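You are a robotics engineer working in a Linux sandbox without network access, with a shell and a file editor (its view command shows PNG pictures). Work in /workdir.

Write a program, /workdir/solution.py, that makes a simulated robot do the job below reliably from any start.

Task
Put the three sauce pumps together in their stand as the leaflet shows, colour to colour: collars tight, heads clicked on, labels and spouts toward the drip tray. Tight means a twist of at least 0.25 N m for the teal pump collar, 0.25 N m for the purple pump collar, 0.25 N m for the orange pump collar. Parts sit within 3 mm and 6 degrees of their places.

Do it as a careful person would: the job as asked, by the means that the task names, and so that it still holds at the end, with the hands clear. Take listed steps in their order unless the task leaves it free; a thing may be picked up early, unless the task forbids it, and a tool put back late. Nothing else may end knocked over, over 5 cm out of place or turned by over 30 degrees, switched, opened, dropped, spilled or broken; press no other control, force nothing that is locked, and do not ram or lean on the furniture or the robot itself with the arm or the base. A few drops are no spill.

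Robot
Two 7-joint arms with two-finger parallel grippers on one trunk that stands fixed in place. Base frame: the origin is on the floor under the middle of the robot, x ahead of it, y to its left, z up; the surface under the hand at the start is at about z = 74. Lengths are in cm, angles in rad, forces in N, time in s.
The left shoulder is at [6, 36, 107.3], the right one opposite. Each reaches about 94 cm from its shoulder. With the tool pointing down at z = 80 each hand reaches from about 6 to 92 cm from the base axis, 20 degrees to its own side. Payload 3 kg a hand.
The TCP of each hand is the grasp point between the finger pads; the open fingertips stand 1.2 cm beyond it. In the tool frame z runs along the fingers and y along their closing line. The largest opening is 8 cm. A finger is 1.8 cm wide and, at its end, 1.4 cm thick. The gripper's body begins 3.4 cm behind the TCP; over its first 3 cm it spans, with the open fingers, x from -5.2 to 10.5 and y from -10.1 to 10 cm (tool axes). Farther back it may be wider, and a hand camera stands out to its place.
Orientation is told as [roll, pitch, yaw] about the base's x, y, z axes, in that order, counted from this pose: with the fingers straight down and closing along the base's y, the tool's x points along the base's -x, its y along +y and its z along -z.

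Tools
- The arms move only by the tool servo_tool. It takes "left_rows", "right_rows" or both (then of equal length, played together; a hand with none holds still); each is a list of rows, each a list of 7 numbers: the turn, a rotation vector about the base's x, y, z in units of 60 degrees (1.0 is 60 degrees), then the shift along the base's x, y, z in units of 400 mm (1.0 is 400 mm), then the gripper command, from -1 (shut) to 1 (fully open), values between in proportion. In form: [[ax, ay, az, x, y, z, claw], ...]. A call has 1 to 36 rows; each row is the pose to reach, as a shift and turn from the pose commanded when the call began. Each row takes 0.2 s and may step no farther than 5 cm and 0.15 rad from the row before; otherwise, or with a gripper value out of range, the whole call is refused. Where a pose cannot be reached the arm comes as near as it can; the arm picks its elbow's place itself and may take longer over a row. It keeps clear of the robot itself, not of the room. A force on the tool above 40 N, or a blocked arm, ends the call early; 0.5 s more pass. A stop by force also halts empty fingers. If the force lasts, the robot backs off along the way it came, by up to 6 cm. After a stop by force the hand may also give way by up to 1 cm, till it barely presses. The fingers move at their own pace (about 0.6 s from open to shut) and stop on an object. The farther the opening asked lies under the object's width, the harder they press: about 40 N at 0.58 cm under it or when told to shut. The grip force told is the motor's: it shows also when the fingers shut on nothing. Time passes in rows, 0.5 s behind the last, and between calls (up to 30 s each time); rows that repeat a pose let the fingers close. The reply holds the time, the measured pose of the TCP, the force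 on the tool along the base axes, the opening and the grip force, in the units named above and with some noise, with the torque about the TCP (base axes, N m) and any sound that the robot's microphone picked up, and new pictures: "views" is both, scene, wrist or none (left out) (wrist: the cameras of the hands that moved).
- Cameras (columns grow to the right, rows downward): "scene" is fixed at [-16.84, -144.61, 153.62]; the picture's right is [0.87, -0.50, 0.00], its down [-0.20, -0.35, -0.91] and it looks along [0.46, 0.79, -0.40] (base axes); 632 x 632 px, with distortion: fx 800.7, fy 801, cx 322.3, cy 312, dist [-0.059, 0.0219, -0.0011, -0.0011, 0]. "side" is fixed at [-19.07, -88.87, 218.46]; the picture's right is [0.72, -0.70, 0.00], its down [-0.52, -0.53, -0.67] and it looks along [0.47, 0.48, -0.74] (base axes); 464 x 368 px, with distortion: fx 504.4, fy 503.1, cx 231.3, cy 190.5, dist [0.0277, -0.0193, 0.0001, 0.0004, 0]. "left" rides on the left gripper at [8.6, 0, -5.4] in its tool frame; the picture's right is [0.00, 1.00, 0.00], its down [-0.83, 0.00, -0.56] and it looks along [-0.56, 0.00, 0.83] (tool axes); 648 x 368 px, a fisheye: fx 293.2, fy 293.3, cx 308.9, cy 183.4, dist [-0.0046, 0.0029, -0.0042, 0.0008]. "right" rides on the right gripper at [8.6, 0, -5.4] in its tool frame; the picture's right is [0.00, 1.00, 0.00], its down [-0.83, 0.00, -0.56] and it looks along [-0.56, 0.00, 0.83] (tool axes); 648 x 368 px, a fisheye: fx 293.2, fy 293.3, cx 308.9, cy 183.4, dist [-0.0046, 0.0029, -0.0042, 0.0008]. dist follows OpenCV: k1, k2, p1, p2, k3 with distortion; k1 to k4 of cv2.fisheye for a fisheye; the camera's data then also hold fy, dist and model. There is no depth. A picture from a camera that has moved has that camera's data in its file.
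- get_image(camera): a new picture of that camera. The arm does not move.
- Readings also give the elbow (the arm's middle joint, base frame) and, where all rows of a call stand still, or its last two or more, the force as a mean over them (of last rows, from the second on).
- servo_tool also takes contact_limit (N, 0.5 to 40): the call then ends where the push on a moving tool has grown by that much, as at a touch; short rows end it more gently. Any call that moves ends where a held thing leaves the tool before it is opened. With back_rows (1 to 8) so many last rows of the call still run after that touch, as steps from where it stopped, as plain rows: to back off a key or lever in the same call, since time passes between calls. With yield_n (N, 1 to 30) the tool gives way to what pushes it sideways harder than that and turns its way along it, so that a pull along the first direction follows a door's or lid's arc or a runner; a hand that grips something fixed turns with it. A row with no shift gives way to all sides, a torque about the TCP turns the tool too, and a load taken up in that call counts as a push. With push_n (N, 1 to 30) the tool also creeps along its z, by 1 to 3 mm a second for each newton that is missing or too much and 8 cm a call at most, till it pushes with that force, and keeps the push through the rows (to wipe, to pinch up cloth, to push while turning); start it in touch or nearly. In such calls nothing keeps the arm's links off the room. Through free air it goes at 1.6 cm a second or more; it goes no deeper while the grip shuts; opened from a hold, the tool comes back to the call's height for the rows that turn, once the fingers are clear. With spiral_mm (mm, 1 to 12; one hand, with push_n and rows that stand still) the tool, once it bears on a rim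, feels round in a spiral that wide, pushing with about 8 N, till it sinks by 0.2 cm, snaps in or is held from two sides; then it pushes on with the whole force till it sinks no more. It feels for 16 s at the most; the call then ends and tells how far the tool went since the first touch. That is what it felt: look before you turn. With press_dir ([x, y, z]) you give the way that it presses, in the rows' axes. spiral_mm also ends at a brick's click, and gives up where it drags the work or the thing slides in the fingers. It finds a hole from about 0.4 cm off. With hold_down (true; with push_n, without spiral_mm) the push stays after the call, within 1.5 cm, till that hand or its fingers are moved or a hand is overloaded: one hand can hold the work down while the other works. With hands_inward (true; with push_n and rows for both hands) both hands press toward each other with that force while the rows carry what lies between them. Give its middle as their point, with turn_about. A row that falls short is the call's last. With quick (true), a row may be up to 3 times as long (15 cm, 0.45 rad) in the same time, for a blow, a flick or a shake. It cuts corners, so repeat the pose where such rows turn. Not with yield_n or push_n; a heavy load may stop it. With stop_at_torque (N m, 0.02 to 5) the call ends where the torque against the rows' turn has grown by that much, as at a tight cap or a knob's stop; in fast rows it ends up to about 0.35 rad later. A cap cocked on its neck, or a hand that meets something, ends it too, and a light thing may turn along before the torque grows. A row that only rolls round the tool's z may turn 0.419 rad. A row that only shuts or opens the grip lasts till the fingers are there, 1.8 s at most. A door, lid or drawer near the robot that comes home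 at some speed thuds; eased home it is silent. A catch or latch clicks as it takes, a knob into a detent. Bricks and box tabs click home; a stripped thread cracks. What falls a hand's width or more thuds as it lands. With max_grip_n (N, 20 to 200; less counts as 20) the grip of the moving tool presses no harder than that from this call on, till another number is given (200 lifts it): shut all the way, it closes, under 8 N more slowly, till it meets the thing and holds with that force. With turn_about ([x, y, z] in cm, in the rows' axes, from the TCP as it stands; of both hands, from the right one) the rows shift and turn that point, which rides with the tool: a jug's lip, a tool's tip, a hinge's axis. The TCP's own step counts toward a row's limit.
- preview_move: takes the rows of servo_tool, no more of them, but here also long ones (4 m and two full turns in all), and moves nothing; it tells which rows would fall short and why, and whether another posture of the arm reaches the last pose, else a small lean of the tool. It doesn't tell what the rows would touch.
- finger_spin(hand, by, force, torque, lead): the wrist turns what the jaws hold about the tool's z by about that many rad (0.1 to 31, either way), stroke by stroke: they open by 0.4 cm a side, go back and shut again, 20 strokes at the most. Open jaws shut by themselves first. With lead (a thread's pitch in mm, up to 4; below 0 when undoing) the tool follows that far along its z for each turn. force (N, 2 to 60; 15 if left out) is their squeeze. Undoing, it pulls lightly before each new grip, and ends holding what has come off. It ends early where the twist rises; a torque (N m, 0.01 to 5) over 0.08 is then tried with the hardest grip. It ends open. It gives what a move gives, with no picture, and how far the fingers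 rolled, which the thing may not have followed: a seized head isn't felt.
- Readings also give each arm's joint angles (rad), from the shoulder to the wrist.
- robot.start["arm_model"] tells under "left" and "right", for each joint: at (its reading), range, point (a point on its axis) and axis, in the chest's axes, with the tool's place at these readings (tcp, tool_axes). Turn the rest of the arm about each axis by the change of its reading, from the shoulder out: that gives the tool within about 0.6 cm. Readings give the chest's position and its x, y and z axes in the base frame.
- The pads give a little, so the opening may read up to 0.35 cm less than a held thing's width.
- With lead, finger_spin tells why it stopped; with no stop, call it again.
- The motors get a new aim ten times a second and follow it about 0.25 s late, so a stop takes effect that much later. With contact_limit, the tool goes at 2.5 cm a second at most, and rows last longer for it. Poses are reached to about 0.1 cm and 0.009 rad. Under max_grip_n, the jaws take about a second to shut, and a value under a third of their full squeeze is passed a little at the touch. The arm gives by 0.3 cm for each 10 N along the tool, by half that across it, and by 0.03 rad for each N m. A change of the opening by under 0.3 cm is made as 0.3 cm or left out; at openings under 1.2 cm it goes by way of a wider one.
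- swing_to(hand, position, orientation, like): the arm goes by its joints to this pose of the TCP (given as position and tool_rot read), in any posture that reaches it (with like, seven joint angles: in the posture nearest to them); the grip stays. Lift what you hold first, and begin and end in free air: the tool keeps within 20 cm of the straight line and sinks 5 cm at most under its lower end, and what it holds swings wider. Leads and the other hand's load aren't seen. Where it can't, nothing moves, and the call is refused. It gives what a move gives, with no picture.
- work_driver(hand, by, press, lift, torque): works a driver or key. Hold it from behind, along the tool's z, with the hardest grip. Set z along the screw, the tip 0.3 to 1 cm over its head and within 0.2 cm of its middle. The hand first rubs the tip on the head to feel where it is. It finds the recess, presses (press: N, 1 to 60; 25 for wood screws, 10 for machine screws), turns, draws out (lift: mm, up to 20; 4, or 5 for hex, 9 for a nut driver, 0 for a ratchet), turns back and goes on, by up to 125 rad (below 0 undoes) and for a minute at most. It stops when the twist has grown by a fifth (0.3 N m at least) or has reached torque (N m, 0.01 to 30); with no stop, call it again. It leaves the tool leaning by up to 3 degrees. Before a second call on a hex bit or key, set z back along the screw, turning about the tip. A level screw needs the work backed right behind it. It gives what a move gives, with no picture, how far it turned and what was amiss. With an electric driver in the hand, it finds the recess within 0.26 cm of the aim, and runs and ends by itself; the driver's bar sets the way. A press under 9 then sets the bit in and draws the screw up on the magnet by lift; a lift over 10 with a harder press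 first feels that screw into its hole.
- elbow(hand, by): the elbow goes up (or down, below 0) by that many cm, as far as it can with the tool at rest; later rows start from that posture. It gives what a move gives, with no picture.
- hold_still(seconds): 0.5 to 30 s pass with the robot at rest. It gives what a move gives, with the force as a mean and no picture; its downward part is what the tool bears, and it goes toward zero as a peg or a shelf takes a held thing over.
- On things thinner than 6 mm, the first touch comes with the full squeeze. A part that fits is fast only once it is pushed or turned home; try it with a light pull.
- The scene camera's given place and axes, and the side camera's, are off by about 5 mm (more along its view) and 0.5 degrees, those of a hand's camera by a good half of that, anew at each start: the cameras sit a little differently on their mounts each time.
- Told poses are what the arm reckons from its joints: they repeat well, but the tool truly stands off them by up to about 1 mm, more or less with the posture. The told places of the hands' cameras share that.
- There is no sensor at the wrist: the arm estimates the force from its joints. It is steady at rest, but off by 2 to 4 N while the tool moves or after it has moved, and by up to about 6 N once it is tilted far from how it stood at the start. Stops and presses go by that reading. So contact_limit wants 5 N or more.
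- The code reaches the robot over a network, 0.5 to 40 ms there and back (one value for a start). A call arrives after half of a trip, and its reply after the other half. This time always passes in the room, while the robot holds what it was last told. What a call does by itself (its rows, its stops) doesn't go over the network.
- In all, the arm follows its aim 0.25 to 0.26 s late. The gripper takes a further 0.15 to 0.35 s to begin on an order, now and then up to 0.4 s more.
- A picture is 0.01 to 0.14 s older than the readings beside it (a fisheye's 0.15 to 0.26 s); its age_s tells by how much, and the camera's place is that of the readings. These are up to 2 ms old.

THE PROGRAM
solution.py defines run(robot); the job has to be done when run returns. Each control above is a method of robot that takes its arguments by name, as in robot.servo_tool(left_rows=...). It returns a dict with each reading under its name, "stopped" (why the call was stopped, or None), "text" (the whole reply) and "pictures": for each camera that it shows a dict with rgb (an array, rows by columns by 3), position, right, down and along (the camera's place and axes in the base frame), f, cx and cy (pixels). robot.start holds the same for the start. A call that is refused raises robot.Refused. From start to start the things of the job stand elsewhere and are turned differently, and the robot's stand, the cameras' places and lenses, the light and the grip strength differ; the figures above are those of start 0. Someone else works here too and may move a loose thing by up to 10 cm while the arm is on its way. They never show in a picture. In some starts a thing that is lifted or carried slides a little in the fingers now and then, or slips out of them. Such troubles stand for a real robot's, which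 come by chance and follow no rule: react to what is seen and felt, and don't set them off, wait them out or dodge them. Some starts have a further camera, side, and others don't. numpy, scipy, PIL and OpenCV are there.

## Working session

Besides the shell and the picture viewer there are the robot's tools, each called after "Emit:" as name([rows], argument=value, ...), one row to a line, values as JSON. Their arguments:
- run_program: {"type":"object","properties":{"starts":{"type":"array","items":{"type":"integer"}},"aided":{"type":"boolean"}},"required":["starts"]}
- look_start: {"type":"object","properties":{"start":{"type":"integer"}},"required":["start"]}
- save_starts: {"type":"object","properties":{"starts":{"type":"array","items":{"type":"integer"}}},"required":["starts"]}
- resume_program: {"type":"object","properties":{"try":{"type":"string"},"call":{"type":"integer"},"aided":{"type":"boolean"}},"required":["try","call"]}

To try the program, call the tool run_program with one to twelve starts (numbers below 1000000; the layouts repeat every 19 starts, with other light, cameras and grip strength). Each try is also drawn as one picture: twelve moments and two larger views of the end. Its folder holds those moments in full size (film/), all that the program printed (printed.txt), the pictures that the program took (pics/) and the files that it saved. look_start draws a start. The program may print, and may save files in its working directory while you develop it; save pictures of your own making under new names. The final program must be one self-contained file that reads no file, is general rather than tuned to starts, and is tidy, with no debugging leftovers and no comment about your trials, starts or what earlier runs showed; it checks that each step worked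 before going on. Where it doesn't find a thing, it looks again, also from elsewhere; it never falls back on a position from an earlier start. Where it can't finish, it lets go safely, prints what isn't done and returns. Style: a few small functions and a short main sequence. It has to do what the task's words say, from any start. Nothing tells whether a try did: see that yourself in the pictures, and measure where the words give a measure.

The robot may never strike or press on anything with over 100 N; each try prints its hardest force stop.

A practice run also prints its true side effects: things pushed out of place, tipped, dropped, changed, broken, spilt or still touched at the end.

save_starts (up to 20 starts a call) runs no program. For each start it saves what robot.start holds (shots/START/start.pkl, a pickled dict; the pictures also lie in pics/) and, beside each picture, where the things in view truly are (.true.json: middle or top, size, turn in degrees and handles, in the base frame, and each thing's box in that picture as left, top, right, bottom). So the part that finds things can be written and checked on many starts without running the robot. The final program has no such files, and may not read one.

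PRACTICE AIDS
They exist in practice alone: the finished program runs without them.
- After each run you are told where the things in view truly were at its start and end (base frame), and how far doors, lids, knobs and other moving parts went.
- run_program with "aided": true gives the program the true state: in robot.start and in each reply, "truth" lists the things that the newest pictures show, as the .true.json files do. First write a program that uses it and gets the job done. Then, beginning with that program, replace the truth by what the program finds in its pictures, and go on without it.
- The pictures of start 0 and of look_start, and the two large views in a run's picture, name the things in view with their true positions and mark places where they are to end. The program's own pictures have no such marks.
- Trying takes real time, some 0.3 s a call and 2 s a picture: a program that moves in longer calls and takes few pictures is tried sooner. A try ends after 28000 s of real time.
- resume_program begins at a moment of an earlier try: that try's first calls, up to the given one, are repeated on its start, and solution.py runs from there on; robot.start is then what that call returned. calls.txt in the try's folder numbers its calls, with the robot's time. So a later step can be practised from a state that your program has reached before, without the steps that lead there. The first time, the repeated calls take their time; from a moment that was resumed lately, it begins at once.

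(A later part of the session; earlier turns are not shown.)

```bash
cd /workdir && ls . src dev runs && wc -l src/* && cat build.sh && cat src/a_geometry.py src/b_vision.py
```

```text
.:
build.sh
data
dev
pics
runs
shots
solution.py
src
start0
tmp
tools.py

dev:
ba.py
base.py
ex1.py
ex2.py
ex3.py
ex4.py
ex5.py
ex6.py
ex7.py
ex8.py
ex9.py
geo.py
hooks.py
m1.py
m2.py
m3.py
meas.py
off.py
plantest.py
st1.py
t1.py
t2.py
t3.py
t4.py
t5.py
t6.py

runs:
002_start7
003_start0
004_start0
005_start0
006_start0
007_start0
008_start0
009_start0
010_start0
011_start21
011_start22
011_start25
011_start26
012_start19
012_start20
012_start23
012_start24
012_start27
012_start28
012_start29
012_start30
012_start31
012_start32
012_start33
012_start34
013_start35
013_start36
013_start37
014_start41
014_start44
015_start38
015_start43
015_start56

src:
a_geometry.py
b_vision.py
c_search.py
d_arm.py
e_scene.py
f_plan.py
g_steps.py
  200 src/a_geometry.py
  186 src/b_vision.py
  145 src/c_search.py
  127 src/d_arm.py
  127 src/e_scene.py
   82 src/f_plan.py
  210 src/g_steps.py
 1077 total
#!/bin/bash
# usage: build.sh [extra files...]  -> solution.py
cd /workdir; cat src/[a-z]_*.py "$@" > solution.py; python -c "import ast;ast.parse(open('solution.py').read())" && wc -l solution.py
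"""Assemble three sauce pumps in their stand: tray, bottles, tubes, collars, heads.

Every thing is a set of convex pieces.  Its pose is found by fitting their outline to the pictures of the
hand cameras, and the same pieces keep the hands clear of it.  Lengths are in cm, poses are 4 x 4 matrices.
"""
import itertools
from collections import namedtuple

import cv2
import numpy as np
from scipy import ndimage
from scipy.spatial import ConvexHull
from scipy.spatial.transform import Rotation

TABLE = 74.0
BOARD, RACK_TOP = 1.2, 11.2            # over the table
CRUISE = TABLE + 18.7               # hands and loads travel above this height
CAMERA = np.array([8.6, 0, -5.4])   # in the tool's axes
WRIST_BACK = 20.7                   # from the TCP to the wrist's centre
POCKET_Y = {'orange': -8.5, 'purple': 0.0, 'teal': 8.5}
COLOURS = tuple(POCKET_Y)
SEAT_Z = {'tray': 1.0, 'bottle': 1.0, 'tube': 11.8, 'collar': 10.4, 'head': 14.5}


# ---------------------------------------------------------------- poses

def shift(x=0.0, y=0.0, z=0.0):
    pose = np.eye(4)
    pose[:3, 3] = x, y, z
    return pose


def spin(vector):
    pose = np.eye(4)
    pose[:3, :3] = cv2.Rodrigues(np.asarray(vector, float))[0]
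    return pose


def turn(axes, *degrees):
    """Turns about the named axes, each about the axis as the turns before have left it."""
    pose = np.eye(4)
    for axis, angle in zip(axes, degrees):
        pose = pose @ spin(np.eye(3)['xyz'.index(axis)] * np.radians(angle))
    return pose


def tool(yaw=0.0, pitch=0.0):
    """A hand with its fingers down; pitch points them away from the camera's side."""
    return turn('zy', yaw, 180 - pitch)


def inverse(pose):
    return np.linalg.inv(pose)


def carry(pose, points):
    return np.asarray(points) @ pose[:3, :3].T + pose[:3, 3]


def rotvec(matrix):
    return Rotation.from_matrix(matrix[:3, :3]).as_rotvec()


def nudged(pose, step):
    """The pose shifted by step[:3] and turned about its origin by step[3:], in its own axes."""
    return pose @ shift(*step[:3]) @ spin(step[3:6])


def offset(start, end):
    """The step that nudges start to end."""
    between = inverse(start) @ end
    return np.r_[between[:3, 3], rotvec(between)]


def tilt(pose):
    return np.degrees(np.arccos(np.clip(pose[2, 2], -1, 1)))


def heading(pose):
    return np.degrees(np.arctan2(pose[1, 0] - pose[0, 1], pose[0, 0] + pose[1, 1]))


def levelled(pose):
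    return shift(*pose[:3, 3]) @ turn('z', heading(pose))


def first(pair):
    return pair[0]


def unit(vectors):
    return vectors / (np.linalg.norm(vectors, axis=-1, keepdims=True) + 1e-12)


def spread(cm, degrees):
    """Expected errors along and about a thing's own axes, as one vector."""
    return np.r_[np.broadcast_to(cm, 3), np.radians(np.broadcast_to(degrees, 3))]


# ---------------------------------------------------------------- shapes
# A thing's origin is the middle of its foot; its label or spout faces -x.

def box(xs, ys, zs):
    return np.array(list(itertools.product(xs, ys, zs)), float)


def ring(z, radius, half_x=0.0, half_y=0.0):
    """A circle, or a rectangle with corners of that radius."""
    angles = np.radians(np.arange(7.5, 360, 15))
    x, y = np.cos(angles), np.sin(angles)
    return np.c_[radius * x + np.sign(x) * max(half_x - radius, 0),
                 radius * y + np.sign(y) * max(half_y - radius, 0), np.full(len(x), z)]


def rod(low, high, radius):
    return np.r_[ring(low, radius), ring(high, radius)]


def pipe(start, end, radius):
    """A rod between two points of the x-z plane."""
    dx, dz = np.subtract(end, start)
    place = shift(start[0], 0, start[1]) @ turn('y', np.degrees(np.arctan2(dx, dz)))
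    return carry(place, rod(0, np.hypot(dx, dz), radius))


BOTTLE = [np.r_[ring(0, .7, 2.6, 2.6), ring(8.2, .7, 2.6, 2.6), ring(9.2, .7, 1.8, 1.8)], rod(9.2, 10.8, 1.42)]
LABEL = box([-2.63, -2.6], [-1.9, 1.9], [3.25, 7.95])
BOSS = [rod(0, .2, 1.4), rod(.2, 2, .65)]
STEM = rod(2, 4, .39)
DIP = [rod(-2.7, 0, .85), rod(-8.8, -2.7, .3)]
COLLAR = [rod(0, 2, 1.97)]
HEAD = [rod(0, 1.2, .87), rod(1.2, 2.6, 1.3), pipe((-1, 1.98), (-5.05, 1.85), .38), pipe((-4.9, 1.9), (-5.75, 1.25), .36)]
TRAY = [np.r_[ring(0, .5, 2.35, 11), ring(1.6, .5, 2.35, 11)]]
TRAY_RIM, TRAY_FLOOR = ring(1.52, .45, 2.33, 10.98), ring(.28, .3, 2.09, 10.74)
STAND = [box([-6.9, 6.9], [-12.5, 12.5], [0, 1.4]), box([-1, 6.9], [-12.5, 12.5], [0, 3])]
STAND_TOP = [box([-6.9, -1], [-12.5, 12.5], [1.43]), box([-1], [-12.5, 12.5], [1.43, 3]), box([-1, 6.9], [-12.5, 12.5], [3])]
POCKETS = [box([.35, 5.8], [y - 2.7, y + 2.7], [3]) for y in POCKET_Y.values()]
STAND_LABELS = {c: [box([-1.02, .27], [y - 2.73, y + 2.73], [2.2, 3.02])] for c, y in POCKET_Y.items()}
RACK = [box([-1.7, 1.7], [-12.2, 12.2], [-1, 0]), box([-1.7, 1.7], [-12.2, -11], [-10, 0]),
        box([-1.7, 1.7], [11, 12.2], [-10, 0])]
LEAFLET = [np.r_[box([16.5, 40], [-26, 26], [0]), box([32, 40], [-26, 26], [27])]]
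FINGER = [box([-.9, .9], [0, 1.4], [-.6, 1.2]), np.r_[box([-.9, .9], [0, 1.4], [-.6]), box([-1.05, 1.05], [.3, 2.6], [-2.2, -3.4])]]
PALM = [np.r_[box([-2.1, 2.1], [-10.2, 10.2], [-3.4, -10.3]), box([-3.2, 3.2], [-3, 3], [-8, -10.3])],
        box([-5.2, -2], [-1.6, 1.6], [-4.3, -8]), box([2, 9], [-.6, .6], [-6.2, -9.8]),
        carry(shift(*CAMERA) @ turn('y', -34), box([-1.25, 1.25], [-1.25, 1.25], [0, -2.5]))]
WRIST = [rod(-27, -10.3, 4.7), box([-3.5, 3.5], [-10, 10], [-11, -15.5])]


def fingers(width):
    return [(piece + [0, width / 2, 0]) * [1, side, 1] for piece in FINGER for side in (1, -1)]


class Solid:
    """Convex pieces that tell how far points lie outside them."""

    def __init__(self, pieces):
        self.pieces = pieces
        self.planes = [np.unique(ConvexHull(piece).equations.round(4), axis=0) for piece in pieces]
        self.corners = np.concatenate(pieces)
        self.low, self.high = self.corners.min(0), self.corners.max(0)

    def distance(self, points):
        return np.min([(points @ planes[:, :3].T + planes[:, 3]).max(1) for planes in self.planes], axis=0)

    def lattice(self, step, margin=0.0):
        axes = [np.linspace(a - margin, b + margin, int((b - a + 2 * margin) / step) + 2) for a, b in zip(self.low, self.high)]
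        return box(*axes)


SOLIDS = {kind: Solid(pieces) for kind, pieces in dict(
    stand=STAND, rack=RACK, leaflet=LEAFLET, tray=TRAY, bottle=BOTTLE, tube=BOSS + [STEM] + DIP, collar=COLLAR,
    head=HEAD).items()}


class Thing:
    def __init__(self, kind, colour=None, pose=None):
        self.kind, self.colour, self.pose = kind, colour, pose
        self.solid = SOLIDS[kind]
        self.views = []                 # the pictures that show it where it is now
        self.grasp = None
        self.labelled = False           # whether it is known on which side a bottle's label is
        self.seated = False

    def __str__(self):
        return f'{self.colour} {self.kind}' if self.colour else self.kind

    @property
    def middle(self):
        return carry(self.pose, (self.solid.low + self.solid.high) / 2)

    def looks(self, rough=False):
        """Pairs of a picture channel and the pieces whose outline shows in it."""
        if self.kind == 'stand':
            return [('white', STAND_TOP), *STAND_LABELS.items()] if rough else [('grey', STAND_TOP), ('grey', POCKETS)]
        if self.kind == 'tray':
            return [('lines', [TRAY_RIM]), ('lines', [TRAY_FLOOR])]
        if self.kind == 'bottle':
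            return [('glass', BOTTLE)] + ([(self.colour, [LABEL])] if self.colour and not rough else [])
        return [(self.colour, BOSS if self.kind == 'tube' else self.solid.pieces)]


# ---------------------------------------------------------------- pictures

class View:
    """One picture of a hand's fisheye camera."""

    def __init__(self, picture, arm):
        self.arm, self.tool = arm, arm.pose.copy()
        u, _, vt = np.linalg.svd(np.array([picture['right'], picture['down'], picture['along']], float).T)
        self.told = shift(*picture['position'])
        self.told[:3, :3] = u @ vt
        self.focal = np.array([picture['f'], picture['fy']])
        self.middle = np.array([picture['cx'], picture['cy']])
        self.lens = np.r_[picture['dist'][::-1], 1.0]
        self.rgb = np.asarray(picture['rgb'])
        self.channels = {}
        self.free = self.free_part(arm.width)

    @property
    def pose(self):
        return self.told @ self.arm.mount

    def project(self, points):
        pose = self.pose
        local = (points - pose[:3, 3]) @ pose[:3, :3]
        radius = np.hypot(local[..., 0], local[..., 1]) + 1e-9
        angle = np.minimum(np.arctan2(radius, local[..., 2]), 1.6)
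        return local[..., :2] * (angle * np.polyval(self.lens, angle ** 2) / radius)[..., None] * self.focal + self.middle

    def free_part(self, width):
        """1 where the picture shows the room, 0 on the hand itself and outside the lens's circle."""
        free = np.zeros(self.rgb.shape[:2], np.uint8)
        cv2.circle(free, tuple(int(v) for v in self.middle), int(1.07 * self.focal[0]), 1, -1)
        palm = [np.r_[box([-2.2, 2.2], [y, y + 2], [-3.4]), box([-3, 3], [y, y + 2], [-6])] for y in range(-10, 10, 2)]
        for piece in fingers(width) + palm:
            cv2.fillConvexPoly(free, cv2.convexHull(self.project(carry(self.tool, piece)).astype(np.int32)), 0)
        return cv2.erode(free, np.ones((9, 9), np.uint8), borderValue=0).astype(np.float32)

    def tints(self):
        """Warmth and greenness, freed of the camera's colour cast by way of the wooden table."""
        red, green, blue = cv2.split(np.log(cv2.GaussianBlur(self.rgb.astype(np.float32), (0, 0), .8) + 5))
        warm, greenish = red - blue, green - .6 * red - .4 * blue
        wood = (self.free > 0) & (warm > .25) & (warm < .7) & (abs(greenish) < .1)
        if wood.sum() < 2000:
            return warm, greenish - .02
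        return warm - np.median(warm[wood]) + .44, greenish - np.median(greenish[wood])

    def channel(self, name):
        """How much each pixel looks like the named stuff, from 0 to 1."""
        if name not in self.channels:
            warm, green = self.tints()
            logs = np.log(cv2.GaussianBlur(self.rgb.astype(np.float32), (0, 0), .6) + 10)
            if name == 'glass':
                label = cv2.morphologyEx(np.uint8((green < -.045) | (warm > .68)), cv2.MORPH_OPEN, np.ones((2, 2)))
                label = cv2.morphologyEx(label, cv2.MORPH_CLOSE, np.ones((7, 7)))
                value = cv2.GaussianBlur(np.where(label, 1, np.clip((green + .015 * warm - .002) / .033, -.5, 1.4)), (0, 0), 1.3)
            elif name == 'white':
                value = np.minimum((.4 - abs(warm)) / .2, (logs.mean(2) - np.median(logs.mean(2)[self.free > 0]) - .1) / .3)
            elif name == 'lines':
                slope = np.sqrt(sum(cv2.Sobel(logs, -1, k, 1 - k) ** 2 for k in (0, 1)).mean(2)) / 8
                slope = cv2.GaussianBlur(slope, (0, 0), 1)
                value = np.tanh((slope - np.percentile(slope[self.free > 0], 30)) / .16)
            else:
                value = {'teal': np.minimum((green - .02) / .25, (-warm - 1.1 * green + .05) / .15),
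                         'purple': (-green - .04) / .26, 'orange': (warm - .5) / .45,
                         'grey': (logs.mean(2) - 2.5) / 3.1}[name]
            self.channels[name] = np.clip(value, 0, 1).astype(np.float32)
        return self.channels[name]

    def sample(self, name, points):
        """The channel's values at these points, and which of them are in sight."""
        pixels = self.project(points).astype(np.float32).reshape(-1, points.shape[-2], 2)
        values, seen = (cv2.remap(image, pixels, None, cv2.INTER_LINEAR).reshape(points.shape[:-1])
                        for image in (self.channel(name), self.free))
        return values, seen > .99


def outline(pieces, pose, view, spacing=5.0):
    """Points on the pieces' common outline as the camera sees it, and the outward step of one pixel at each."""
    eye = view.pose[:3, 3]
    rays = [carry(pose, piece) - eye for piece in pieces]
    ahead = unit(unit(np.concatenate(rays)).mean(0))
    right = unit(np.cross(ahead, [.36, .48, .8]))
    plane = np.array([right, np.cross(ahead, right)]).T
    hulls = []
    for ray in rays:
        flat = ray @ plane / np.maximum(ray @ ahead, 1e-3)[:, None]
        corners = ray[cv2.convexHull(flat.astype(np.float32), returnPoints=False)[:, 0]]
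        following = np.roll(corners, -1, 0)
        hulls.append((corners, following, unit(np.cross(following, corners))))
    points, normals = [], []
    for k, (corners, following, outward) in enumerate(hulls):
        ends = np.r_[0, np.cumsum(np.linalg.norm(unit(following) - unit(corners), axis=1))] * view.focal[0]
        where = np.interp(np.arange(spacing / 2, ends[-1], spacing), ends, np.arange(len(ends)))
        side = where.astype(int)
        ray = corners[side] + (where - side)[:, None] * (following - corners)[side]
        shows = np.ones(len(ray), bool)
        for other in hulls[:k] + hulls[k + 1:]:
            shows &= ((unit(ray) + outward[side] * 1.5 / view.focal[0]) @ other[2].T).max(1) > 0
        points.append(ray[shows])
        normals.append(outward[side][shows])
    points, normals = np.concatenate(points), np.concatenate(normals)
    return points + eye, normals * np.linalg.norm(points, axis=1, keepdims=True) / view.focal[0]


def faces(pose, view):
    """Whether the camera sees the front of a bottle's label."""
    return unit(carry(inverse(pose), view.pose[:3, 3]) - LABEL.mean(0))[0] < -.2


def edges(looks, pose, view, reach):
    """Outline points, their normals per pixel, how far out the picture's edge lies, and how clear it is."""
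    found = []
    steps = np.arange(-reach - 2, reach + 3.0)
    for name, pieces in looks:
        points, normals = outline(pieces, pose, view)
        if not len(points) or pieces[0] is LABEL and not faces(pose, view):
            continue
        values, seen = view.sample(name, points[:, None] + steps[:, None] * normals[:, None])
        if name == 'glass':
            values = ndimage.uniform_filter1d(values, 3, axis=0)
        fall = values[:, :-2] - values[:, 2:]
        fall = {'lines': 1.5 * (values[:, 1:-1] - values.min(1, keepdims=True)), 'grey': np.minimum(abs(fall) * 6, 1.5),
                'glass': fall * 2.5}.get(name, fall * 1.7)
        fall = fall * (seen[:, :-2] & seen[:, 2:])
        best = (fall * np.exp(-(steps[1:-1] / (reach + 1)) ** 2))[:, 1:-1].argmax(1) + 1
        before, peak, after = (fall[np.arange(len(best)), best + k] for k in (-1, 0, 1))
        fine = np.clip((after - before) / (2 * np.maximum(2 * peak - before - after, 1e-3)), -1, 1)
        keep = seen[:, reach:reach + 5].all(1)
        found.append(np.c_[points, normals / (normals ** 2).sum(1, keepdims=True), steps[best + 1] + fine,
                           np.clip(peak, 0, 1)][keep])
    found = np.concatenate(found or [np.zeros((0, 8))])
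    return found[:, :3], found[:, 3:6], found[:, 6], found[:, 7]


def levers(frame, points, normals):
    """How many pixels the outline moves outward for each part of a nudge of that frame."""
    axes = frame[:3, :3]
    return np.c_[normals @ axes, np.cross(points - frame[:3, 3], normals) @ axes]


def robust_step(slopes, misses, weights, known, doubt, scale):
    """Least squares with a prior, in which edges that lie far off count little."""
    step = np.zeros(slopes.shape[1])
    for k in range(3):
        weighted = slopes.T * weights / (1 + ((misses - slopes @ step) / (scale * (2 if k == 0 else 1))) ** 2)
        step = np.linalg.solve(weighted @ slopes + np.diag(doubt ** -2), weighted @ misses + known / doubt ** 2)
    return step


def fit(looks, pose, views, doubt, reaches=(8, 8, 5, 3, 2, 2), pivot=None):
    """The pose near the given one whose outline lies best on the pictures' edges.

    The doubt is told in the thing's own axes, or in those of the pivot.
    """
    frame = guess = pose if pivot is None else pivot
    inside = inverse(frame) @ pose
    for reach in reaches:
        points, normals, misses, weights = map(np.concatenate, zip(*(edges(looks, frame @ inside, v, reach) for v in views)))
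        slopes = np.c_[levers(frame, points, normals), np.ones(len(points))]
        frame = nudged(frame, robust_step(slopes, misses, weights ** 2 / 4, np.r_[offset(frame, guess), 0],
                                          np.r_[doubt, .25], reach / 2.5))
    return frame @ inside


def support(looks, pose, views):
    """The share of the outline in sight that lies on a clear edge."""
    _, _, misses, weights = map(np.concatenate, zip(*(edges(looks, pose, view, 3) for view in views)))
    return float((np.minimum(weights * 2, 1) * np.exp(-(misses / 2) ** 4)).sum() / (len(misses) + 5))


def calibrate(stand, arm, views):
    """Fit the camera's seat on its mount, together with the stand's place as this arm reckons it."""
    pose, doubt = stand.pose, np.r_[spread([3, 3, .05], [.1, .1, 5]), spread(.5, .6), .25]
    for reach in (12, 12, 8, 5, 3, 2, 2, 2):
        rows = []
        for view in views:
            points, normals, misses, weights = edges(stand.looks(rough=reach > 3), pose, view, reach)
            rows.append(np.c_[levers(pose, points, normals), -levers(view.pose, points, normals), np.ones(len(points)),
                              misses, weights ** 2 / 4])
        rows = np.concatenate(rows)
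        known = np.r_[offset(pose, stand.pose), offset(arm.mount, np.eye(4)), 0]
        step = robust_step(rows[:, :-2], rows[:, -2], rows[:, -1], known, doubt, reach / 2.5)
        pose, arm.mount = nudged(pose, step[:6]), nudged(arm.mount, step[6:12])
    return pose
```

```bash
cd /workdir && cat src/c_search.py src/d_arm.py
```

```text
# ---------------------------------------------------------------- searching

class Volume:
    """How much each cell of a box of space looks like one stuff, over all the pictures that show it."""

    def __init__(self, views, name, low, high, step):
        self.low, self.step, self.taken = np.asarray(low, float), step, []
        axes = [np.arange(a, b, step) for a, b in zip(low, high)]
        self.points = np.stack(np.meshgrid(*axes, indexing='ij'), -1)
        total, count = 0.0, 0.0
        for view in views:
            values, seen = view.sample(name, self.points.reshape(len(axes[0]), -1, 3))
            total, count = total + values * seen, count + seen
        self.cells = (total / (np.maximum(count, min(2, len(views))) + .3)).reshape(self.points.shape[:3])

    def erase(self, thing, margin):
        local = carry(inverse(thing.pose), self.points)
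        near = ((local > thing.solid.low - margin) & (local < thing.solid.high + margin)).all(-1)
        near[near] = thing.solid.distance(local[near]) < margin
        self.cells[near] = 0
        self.taken.append(thing)

    def vacant(self, points):
        """Whether the points lie, for the most part, outside the things that are known already."""
        return all((t.solid.distance(carry(inverse(t.pose), points)) < 0).mean() < .25 for t in self.taken)

    def match(self, probes, weights, turns, size, count):
        """For the likeliest places of the probes' middle: the best score, and the pose that has it."""
        blurred = ndimage.gaussian_filter(self.cells, size / self.step, mode='nearest')
        places = np.array(np.unravel_index(np.argsort(-blurred, axis=None)[:count], blurred.shape)).T
        middle = probes[weights > 0].mean(0)
        pad = int(np.linalg.norm(probes - middle, axis=1).max() / self.step) + 2
        cells = np.pad(self.cells, pad)
        strides = np.array(cells.strides) // cells.itemsize
        origins = (places + pad) @ strides
        scores = np.array([cells.ravel()[origins[:, None] + np.rint(carry(t, probes - middle) / self.step).astype(int) @ strides]
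                           @ weights for t in turns])
        best = np.argsort(-scores, axis=None)[:3000]
        return [shift(*self.low + places[p] * self.step) @ turns[t] @ shift(*-middle)
                for t, p in zip(*np.unravel_index(best, scores.shape))]


def probes_of(solid, step, skin, level=None):
    """Points inside a shape, which count for it, and points in a shell around it, which count against it."""
    points = solid.lattice(step, 2 * skin)
    if level:
        points[:, 2] = level
    distance = solid.distance(points)
    inside, around = points[distance < 0], points[(distance > skin) & (distance < 2 * skin)]
    inside, around = (p[np.random.default_rng(0).permutation(len(p))[:120]] for p in (inside, around))
    return np.r_[inside, around], np.r_[np.full(len(inside), 1 / len(inside)), np.full(len(around), -.7 / len(around))]


def tipped(tilts, rolls):
    """Turns that tip a thing over each way by each tilt, rolled about its own axis."""
    return [turn('zyz', a, t, r) for t in tilts for a in range(0, 360, 12 if t > 45 else 40) for r in rolls]


RIM_PROBES = np.r_[box([-2.3, 2.3], np.arange(-10, 10.1, 1), [1.4]), box(np.arange(-2, 2.1, .5), [-11, 11], [1.4])]
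SEARCH = {  # cell size, probes with their weights, upright headings, other turns, blur and number of the places tried
    'stand': (.7, probes_of(SOLIDS['stand'], 1, 1, 1.3), range(0, 360, 5), [], 4, 3000),
    'tray': (.4, (RIM_PROBES, np.full(len(RIM_PROBES), 1 / len(RIM_PROBES))), range(0, 180, 3),
             [turn('zxy', a, *t) for a in range(0, 180, 3) for t in ((-6, 0), (6, 0), (0, -14), (0, 14))], 2.5, 9000),
    'bottle': (.7, probes_of(SOLIDS['bottle'], .7, .7), range(0, 90, 10), tipped((5, 30, 65, 90), (0, 45)), 2, 1500),
    'collar': (.4, probes_of(SOLIDS['collar'], .35, .5), [0], tipped((5, 30, 60, 90), [0]), .8, 500),
    'head': (.35, probes_of(SOLIDS['head'], .25, .5), range(0, 360, 6), tipped((90,), (90, 270)) + tipped((10, 170), (0, 180)), 1, 900),
    'tube': (.35, probes_of(Solid(BOSS), .2, .4), [0], tipped((5, 45, 90), [0]), .5, 600)}


def distinct(poses, solid, count):
    """The first few poses that differ from one another in the space they fill."""
    chosen, marks = [], solid.corners[::5]
    for pose in poses:
        if all(solid.distance(carry(inverse(other) @ pose, marks)).max() > .7 for other in chosen):
            chosen.append(pose)
            if len(chosen) == count:
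                break
    return chosen


def rested(thing, pose):
    """The pose set flat on the floor that it is near, and how it is then free to move; None if it is not near one."""
    axis = np.abs(pose[2, :3]).argmax()
    up = pose[:3, axis] * np.sign(pose[2, axis])
    flat = pose.copy()
    flat[:3, :3] = spin(unit(np.cross(up, [0, 0, 1])) * np.arccos(min(up[2], 1)))[:3, :3] @ pose[:3, :3]
    middle = thing.solid.corners.mean(0)
    flat[:3, 3] += carry(pose, middle) - carry(flat, middle)
    gaps = [floor - carry(flat, thing.solid.corners)[:, 2].min() for floor in (TABLE, TABLE + BOARD)]
    if thing.kind == 'tube':
        gaps = [TABLE + RACK_TOP - flat[2, 3]]
    gap = min(gaps, key=abs)
    if up[2] > .95 and abs(gap) < .9 and (axis == 2 or thing.kind == 'bottle'):
        level = np.arange(3) == axis
        return shift(z=gap) @ flat, spread(np.where(level, .01, 1), np.where(level, 20, .1))


def refine(thing, pose, views, rough=False, reaches=(8, 5, 3, 2, 2)):
    """The support and pose of the best fit nearby; lying flat on a floor is the likelier."""
    looks = thing.looks(rough)
    free = fit(looks, pose, views, spread(1, 15), reaches)
    found = [(support(looks, free, views) - .04, free)]
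    resting = rested(thing, free) or rested(thing, pose)
    if resting:
        flat = fit(looks, resting[0], views, resting[1], reaches)
        found.append((support(looks, flat, views), flat))
    return max(found, key=first)


def variants(thing, pose):
    """Poses that a fit may have mistaken for this one."""
    middle = shift(*(thing.solid.low + thing.solid.high) / 2)
    turns = [turn(axis, angle) for axis in 'xy' for angle in (-9, 9)] + [shift(z=-.4), shift(z=.4)]
    turns += {'bottle': [turn('z', 30), turn('z', -30)] + [shift(z=z) @ turn('x', 180) for z in (-1, -2.2)],
              'stand': [turn('z', 180)]}.get(thing.kind, [])
    return [pose @ middle @ t @ inverse(middle) for t in turns]


def search(thing, views, low, high, others):
    """The support and pose of the thing's best match in that box of space."""
    step, (probes, weights), headings, other_turns, size, places = SEARCH[thing.kind]
    volume = Volume(views, thing.looks(True)[0][0], low, high, step)
    for other in others:
        volume.erase(other, .6)
    poses = [pose for turns, count in (([turn('z', a) for a in headings], 4), (other_turns, 6)) if turns
             for pose in distinct(volume.match(probes, weights, turns, size, places), thing.solid, count)]
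    found = [refine(thing, pose, views, True, (12, 8, 8, 5, 3, 2)) for pose in poses]
    best = max([pair for pair in found if volume.vacant(carry(pair[1], probes[weights > 0]))] or [(0, poses[0])], key=first)
    for _ in range(2 if tilt(best[1]) > 1 or best[0] < .6 else 0):
        best = max([best] + [refine(thing, pose, views, True) for pose in variants(thing, best[1])], key=first)
    return best


def read_label(pose, views):
    """For a bottle: how well a label shows, its colour, and the pose turned so that the label faces -x."""
    found = [(0.0, None, pose)]
    patch = box([-2.62], np.linspace(-1.6, 1.6, 7), np.linspace(3.6, 7.6, 9))
    for quarter in range(0, 360, 90):
        turned = pose @ turn('z', quarter)
        for colour in COLOURS:
            samples = [view.sample(colour, carry(turned, patch)[None]) for view in views if faces(turned, view)]
            shown = sum(np.minimum(values * 2.5, 1)[seen].sum() for values, seen in samples)
            found.append((shown / (sum(seen.sum() for _, seen in samples) + 15), colour, turned))
    return max(found, key=first)


# ---------------------------------------------------------------- arms

class Trouble(Exception):
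    """A step did not go as planned."""


def skin(pieces, step):
    """Points all over the faces of convex pieces."""
    weights = np.array([(u, v, 40 - u - v) for u in range(41) for v in range(41 - u)]) / 40
    points = np.concatenate([weights @ face for piece in pieces for face in piece[ConvexHull(piece).simplices]])
    points = np.r_[np.concatenate(pieces), points]
    return points[np.unique(np.rint(points / step), axis=0, return_index=True)[1]]


FINGER_SKIN = skin(FINGER, .5)
BODY_SKIN = np.r_[skin(PALM, .8), skin(WRIST, 1.6)]


def hand_skin(opening):
    finger = FINGER_SKIN + [0, opening / 2, 0]
    return np.r_[finger, finger * [1, -1, 1], BODY_SKIN]


def clearance(points, things, most=2.0):
    """How far the points keep from the table and from these things, counted up to `most`."""
    least = min(most, points[:, 2].min() - TABLE)
    for thing in things:
        local = carry(inverse(thing.pose), points)
        near = local[((local > thing.solid.low - least) & (local < thing.solid.high + least)).all(1)]
        if len(near):
            least = min(least, thing.solid.distance(near).min())
        if least <= 0:
            break
    return least


class Arm:
    def __init__(self, robot, name):
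        self.robot, self.name, self.side = robot, name, 1 if name == 'left' else -1
        self.shoulder = np.array([6, 36 * self.side, 107.3])
        self.home = shift(45, 48 * self.side, 105) @ tool()
        self.mount = np.eye(4)          # the camera's true seat, from its told one
        self.opening = 8.0              # the opening asked of the fingers
        self.load, self.hold = None, None   # the held thing, and its pose in the tool's axes
        self.read(robot.start)

    def read(self, reply):
        self.pose = shift(*reply[self.name + '_position']) @ turn('zyx', *np.degrees(reply[self.name + '_tool_rot'][::-1])) @ tool()
        self.width = reply[self.name + '_gripper_width']
        self.force = np.array(reply[self.name + '_ft_force'])
        return reply

    def look(self):
        return View(self.robot.get_image(camera=self.name)['pictures'][self.name], self)

    def split(self, pose):
        """The tool's swing away from straight down, its yaw within the wrist's range, and the middle of that range."""
        up = -pose[:3, 2]
        swing = unit(np.array([-up[1], up[0], 0])) * np.arccos(np.clip(up[2], -1, 1))
        out = pose[:3, 3] + WRIST_BACK * up - self.shoulder
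        middle = np.degrees(np.arctan2(out[1], out[0])) - 45 * self.side
        return swing, (heading(spin(-swing) @ pose @ tool()) - middle + 180) % 360 - 180 + middle, middle

    def spare(self, pose):
        """How many cm of reach the arm has left at this pose; below 0 it doesn't get there."""
        out = carry(pose, [0, 0, -WRIST_BACK]) - self.shoulder
        along = out @ pose[:3, 2]
        _, yaw, middle = self.split(pose)
        return min(71 - np.hypot(along, np.sqrt(out @ out - along ** 2) - 8.8), (152 - abs(yaw - middle)) / 5)

    def line(self, start, goal, step):
        """The poses from start to goal, one for each row."""
        (swing0, yaw0, _), (swing1, yaw1, _) = self.split(start), self.split(goal)
        way = goal[:3, 3] - start[:3, 3]
        angle = np.radians(abs(yaw1 - yaw0)) + np.linalg.norm(swing1 - swing0)
        count = int(max(np.linalg.norm(way) / step, angle / min(.125, step / 12))) + 1
        return [shift(*start[:3, 3] + t * way) @ spin(swing0 + t * (swing1 - swing0)) @ tool(yaw0 + t * (yaw1 - yaw0))
                for t in np.arange(1, count + 1) / count]

    def servo(self, poses, **options):
        rows = [[*rotvec(pose @ inverse(self.pose)) / np.radians(60), *(pose - self.pose)[:3, 3] / 40, self.opening / 4 - 1]
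                for pose in poses]
        return self.read(self.robot.servo_tool(**{self.name + '_rows': rows}, views='none', **options))

    def follow(self, poses, **options):
        """Go through the poses in as many calls as it takes; tell what stopped the arm, if anything did."""
        while poses:
            turns = [np.linalg.norm(rotvec(pose @ inverse(self.pose))) > 2.8 for pose in poses[:36]]
            count = turns.index(True) if any(turns) else len(turns)
            stopped = self.servo(poses[:count], **options)['stopped']
            if self.load and self.width < .5 * self.load.grasp.width - .02:
                lost, self.load = self.load, None
                lost.pose, lost.views = self.pose @ self.hold, []
                raise Trouble(f'the {lost} slipped out of the fingers')
            miss = offset(self.pose, poses[count - 1])
            if stopped or np.linalg.norm(miss[:3]) > .45 or np.linalg.norm(miss[3:]) > .024 and count < len(poses):
                return stopped or 'the arm fell short'
            poses = poses[count:]

    def move(self, *goals, step=4.0):
        """Go through free air by straight lines, and come to rest."""
        poses = [self.pose]
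        for goal in goals:
            poses += self.line(poses[-1], goal, step)
        stopped = self.follow(poses[1:] + poses[-1:] * 2)
        if stopped:
            raise Trouble(f'{self.name} arm: {stopped}')

    def lifted(self, pose):
        """The pose, raised as far as the hand and its load need to pass over everything."""
        points = hand_skin(self.opening if self.load is None else self.width)
        if self.load:
            points = np.r_[points, carry(self.hold, self.load.solid.corners)]
        return shift(z=max(0, CRUISE - carry(pose, points)[:, 2].min())) @ pose

    def travel(self, goal):
        """Go up, across and down."""
        across = [self.lifted(pose) for pose in [self.pose] + self.line(self.pose, goal, 3.2)]
        if np.hypot(*(goal - self.pose)[:2, 3]) < 1 and np.linalg.norm(offset(self.pose, goal)[3:]) < .15:
            across = []
        self.move(*across, goal)

    def grip(self, opening, force=200):
        self.opening = opening
        self.servo([self.pose], max_grip_n=force)
```

```bash
cd /workdir && cat src/e_scene.py src/f_plan.py
```

```text
# ---------------------------------------------------------------- the scene

AROUND = (180, 108, 36, -36, -108)
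FOUND = {'stand': .55, 'tray': .5, 'bottle': .48, 'tube': .4, 'collar': .62, 'head': .62}


class Scene:
    def __init__(self, robot):
        self.right, self.left = self.arms = Arm(robot, 'right'), Arm(robot, 'left')
        self.stand, self.rack, self.leaflet = Thing('stand'), Thing('rack'), Thing('leaflet')
        self.parts = [Thing('tray')] + [Thing('bottle') for _ in COLOURS]
        self.parts += [Thing(kind, colour) for kind in ('tube', 'collar', 'head') for colour in COLOURS]

    def every(self, *kinds):
        return [part for kind in kinds for part in self.parts if part.kind == kind]

    def part(self, kind, colour):
        return next(part for part in self.every(kind) if part.colour == colour)

    def known(self, but=None):
        return [t for t in (self.stand, self.rack, self.leaflet, *self.parts) if t.pose is not None and t is not but]

    def seat(self, part):
        """Where the part belongs."""
        x, y = (-3.55, 0) if part.kind == 'tray' else (3.1, POCKET_Y[part.colour])
        return self.stand.pose @ shift(x, y, SEAT_Z[part.kind])

    def use(self, arm):
        """Get the other arm out of the way."""
        for other in self.arms:
            if other is not arm and np.linalg.norm(offset(other.pose, other.home)[:3]) > 2:
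                other.travel(other.home)
        return arm

    def viewpoint(self, arm, target, azimuth, distance):
        """A pose from which the camera looks down at the target, from that side as far as the arm gets there."""
        for elevation, aside in itertools.product((56, 64, 72, 80, 90), (0, 30, -30)):
            camera = carry(shift(*target) @ turn('zy', azimuth + aside, -elevation), [distance, 0, 0])
            pose = arm.lifted(shift(*camera) @ tool(azimuth + aside + 180, 60 - elevation) @ shift(*-CAMERA))
            if arm.spare(pose) > 1 and clearance(carry(pose, hand_skin(8)), self.known()) > 1.5:
                return pose

    def survey(self, target, distance, azimuths, arm=None):
        """Pictures of a place from several sides."""
        arm = arm or (self.left if target[1] > 0 else self.right)
        poses = [self.viewpoint(arm, target, azimuth, distance) for azimuth in azimuths]
        poses = sorted((pose for pose in poses if pose is not None), key=lambda pose: arm.split(pose)[1])
        if not poses:
            raise Trouble('no view of that place is within reach')
        if arm.split(arm.pose)[1] > arm.split(poses[len(poses) // 2])[1]:
            poses.reverse()
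        if not arm.load:
            arm.opening = 8.0
        views = []
        for pose in poses:
            self.use(arm).travel(pose)
            views.append(arm.look())
        return views

    def find_stand(self, views):
        for centre in ((65, 0), (65, 25), (65, -25), None):
            score, pose = search(self.stand, views, [35, -50, TABLE + .6], [95, 50, TABLE + 2.1], [])
            log('stand', round(score, 2), err(self.stand, pose))
            if score > FOUND['stand']:
                self.stand.pose = shift(*pose[:2, 3], TABLE) @ turn('z', heading(pose))
                return
            if centre:
                views = self.survey([*centre, TABLE], 36, (180, 130, -130))
        raise Trouble('the stand is not to be seen')

    def calibrate(self, arm):
        views = self.survey(self.stand.middle, 24, (180, 100, -100, 20 * arm.side), arm)
        self.stand.pose = levelled(calibrate(self.stand, arm, views))
        log('calibrated', arm.name, err(self.stand), offset(np.eye(4), arm.mount) * [1, 1, 1, 57, 57, 57], support(self.stand.looks(), self.stand.pose, views))
        return views

    def match(self, part, views, centre, radius):
        top = {'tray': 4.5, 'bottle': 13.5, 'tube': 15}.get(part.kind, 6)
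        if np.linalg.norm(centre[:2] - self.stand.middle[:2]) < radius + 8:
            top = max(top, SEAT_Z[part.kind] + part.solid.high[2] + 1)
        return search(part, views, [*centre[:2] - radius, TABLE], [*centre[:2] + radius, TABLE + top], self.known(part))

    def scan(self, parts, centre, radius):
        """Look for the parts around that place, and again from nearer where a match is doubtful."""
        views = self.survey([*centre[:2], TABLE + 4], 18 + .65 * radius, AROUND)
        for part in parts:
            shown, (score, pose) = views, self.match(part, views, centre, radius)
            log('scan', part, round(score, 2), err(part, pose))
            if FOUND[part.kind] * .55 < score < FOUND[part.kind] + .1 or score > FOUND[part.kind] and tilt(pose) > 8:
                middle = carry(pose, part.solid.corners.mean(0))
                shown = self.survey(middle, 24, (180, 90, 0, -90))
                score, pose = self.match(part, shown, middle, 4 + np.ptp(part.solid.corners, axis=0).max() / 2)
                log('  near', part, round(score, 2), err(part, pose))
            if score > FOUND[part.kind]:
                part.pose, part.views = pose, shown

    def find(self, part):
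        """Look where the part was last, then all over the table."""
        places = [] if part.pose is None else [(part.middle, 14 + 9 * (part.kind == 'tray'))]
        places += [(carry(self.stand.pose, [x, y, 0]), 25) for x, y in ((-4, 0), (-2, 32), (-2, -30))]
        part.pose = None
        for centre, radius in places:
            self.scan([part], centre, radius)
            if part.views:
                return
        raise Trouble(f'the {part} is not to be seen')

    def identify(self, bottle):
        """Find the bottle's label, looking at each of its sides if need be; tell whether it showed."""
        score, colour, pose = read_label(bottle.pose, bottle.views)
        if score < .55:
            bottle.views = bottle.views + self.survey(bottle.middle, 22, heading(bottle.pose) + np.arange(0, 360, 90))
            score, colour, pose = read_label(refine(bottle, bottle.pose, bottle.views, True)[1], bottle.views)
        taken = [other.colour for other in self.every('bottle') if other is not bottle]
        log('label', colour, round(score, 2))
        if score > .3 and colour not in taken:
            bottle.colour, bottle.pose, bottle.labelled = colour, pose, True
        return bottle.labelled

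    def place_rack(self):
        """The rack stands under the tubes that hang in it."""
        tubes = [tube.pose[:3, 3] for tube in self.every('tube') if tube.views and tube.pose[2, 3] > TABLE + 9]
        if len(tubes) > 1:
            dx, dy, _ = np.linalg.svd(tubes - np.mean(tubes, axis=0))[2][0]
            self.rack.pose = shift(*np.mean(tubes, axis=0)) @ turn('z', np.degrees(np.arctan2(dy, dx)) - 90)


# ---------------------------------------------------------------- planning

Grasp = namedtuple('Grasp', 'pose width opening cost final')    # final: the part can be finished in this grasp


def pinch(tip, yaw, pitch, aside=0.0):
    """The tool over a thing's axis, or that far to the camera's side of it, with the fingertips at that height."""
    height = tip + 1.2 * np.cos(np.radians(pitch)) + .9 * np.sin(np.radians(abs(pitch)))
    return turn('z', yaw) @ shift(-aside, 0, height) @ tool(0, pitch)


GRASPS = {
    'tray': [Grasp(turn('z', wall) @ shift(-2.3, y) @ pinch(.68, yaw, 0), .1, 2.4, abs(y), True)
             for wall in (0, 180) for y in (0, 2, -2, 4, -4) for yaw in (90, -90)],
    'bottle': [Grasp(shift(z=7.9) @ tool(yaw, pitch), 5.2, 6.6, abs(pitch) / 40 + (yaw != 0) * .3, True)
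               for yaw in range(0, 360, 90) for pitch in (0, 10, -10, 20, -20, 30, -30, 45, -45, 55, -55, 65, -65)],
    'tube': [Grasp(pinch(.45, yaw, pitch), 1.3, 3.0, abs(pitch) / 30, True)
             for yaw in range(0, 360, 15) for pitch in (0, 10, 20, 30, 45, -45, 60)],
    'collar': [Grasp(pinch(1.2 if pitch == 0 else .8, yaw, pitch, aside), 3.9, 5.2, abs(pitch) / 30 + aside, pitch == aside == 0)
               for yaw in range(0, 360, 15)
               for pitch, aside in ((0, 0), (12, 0), (12, .4), (20, 0), (20, .4), (28, 0), (28, .4), (-15, 0), (-30, 0), (-45, 0), (45, 0))],
    'head': [Grasp(pinch(1.2 if pitch == 0 else 1, back + side * yaw, pitch, aside * (1 if back else -1)), 2.55, 4.0,
                   abs(pitch) / 30 + yaw / 60 + 2 * aside, pitch == aside == 0)
             for back in (0, 180) for yaw, aside in ((0, 0), (15, 0), (30, 0), (45, .25), (62, .75)) for side in (1, -1)
             for pitch in (0, 12, 22, -15, -30)]}
SYMMETRY = {'tray': 180, 'bottle': 360, 'tube': 15, 'collar': 15, 'head': 360}
Plan = namedtuple('Plan', 'cost arm grasp goal')


def effort(arm, pose, opening, obstacles):
    """How awkward it is for the hand to come straight down to that pose; infinite where it can't."""
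    spare = min(arm.spare(pose), arm.spare(shift(z=max(CRUISE + 6 - pose[2, 3], 6)) @ pose))
    if spare < 0:
        return np.inf
    points = carry(pose, hand_skin(opening))
    near = [thing for thing in obstacles if np.hypot(*(thing.middle - pose[:3, 3])[:2]) < 45]
    room = clearance(np.concatenate([points + [0, 0, z] for z in (0, 2.5, 5, 9)]), near)
    room = min(room, points[-len(BODY_SKIN):, 2].min() - TABLE - BOARD)
    if room < .1:
        return np.inf
    swing, yaw, middle = arm.split(pose)
    return .6 / room + 4 / (spare + 1) + ((yaw - middle - 25 * arm.side) / 130) ** 2 + 2 * swing @ swing


def plan(scene, part, goals, grasps, obstacles):
    """The easiest way to take the part where it lies and to set it down at one of the goals, or None."""
    plans = []
    for arm in scene.arms:
        efforts = {}
        for grasp in grasps:
            taking = grasp.cost + effort(arm, part.pose @ grasp.pose, grasp.opening, obstacles)
            for goal in goals if taking < np.inf else ():
                pose = goal @ grasp.pose
                key = (pose.round(2) + 0).tobytes()
                if key not in efforts:
                    efforts[key] = effort(arm, pose, grasp.opening, obstacles)
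                plans.append(Plan(taking + efforts[key], arm, grasp, goal))
    return min((option for option in plans if option.cost < np.inf), key=first, default=None)


def plan_seating(scene, part, obstacles=None):
    goals = [scene.seat(part) @ turn('z', yaw) for yaw in range(0, 360, SYMMETRY[part.kind])]
    return plan(scene, part, goals, [grasp for grasp in GRASPS[part.kind] if grasp.final], obstacles or scene.known(part))


def plan_staging(scene, part):
    """Stand the part on the bare table in front of the stand, where both hands can get at it."""
    others = scene.known(part)
    spots = [scene.stand.pose @ shift(x, y) for x in (-19, -23) for y in (0, -4, 4, -9, 9)]
    around = rod(2.5, 2.6, 5)
    spot = max(spots, key=lambda spot: min(7, *(t.solid.distance(carry(inverse(t.pose) @ spot, around)).min() for t in others)))
    return plan(scene, part, [spot @ turn('z', yaw) for yaw in range(0, 360, 30)], GRASPS[part.kind], others)


def hemmed_in(scene, part):
    """Whether the hands could hardly get at a loose collar or head once the bottles stand in the stand."""
    later = [Thing(kind, colour, scene.seat(Thing(kind, colour))) for kind in ('bottle', 'tube') for colour in COLOURS]
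    obstacles = later + [thing for thing in scene.known(part) if thing.kind not in ('bottle', 'tube')]
    return min(grasp.cost + effort(arm, part.pose @ grasp.pose, grasp.opening, obstacles)
               for arm in scene.arms for grasp in GRASPS[part.kind]) > 3.5
```

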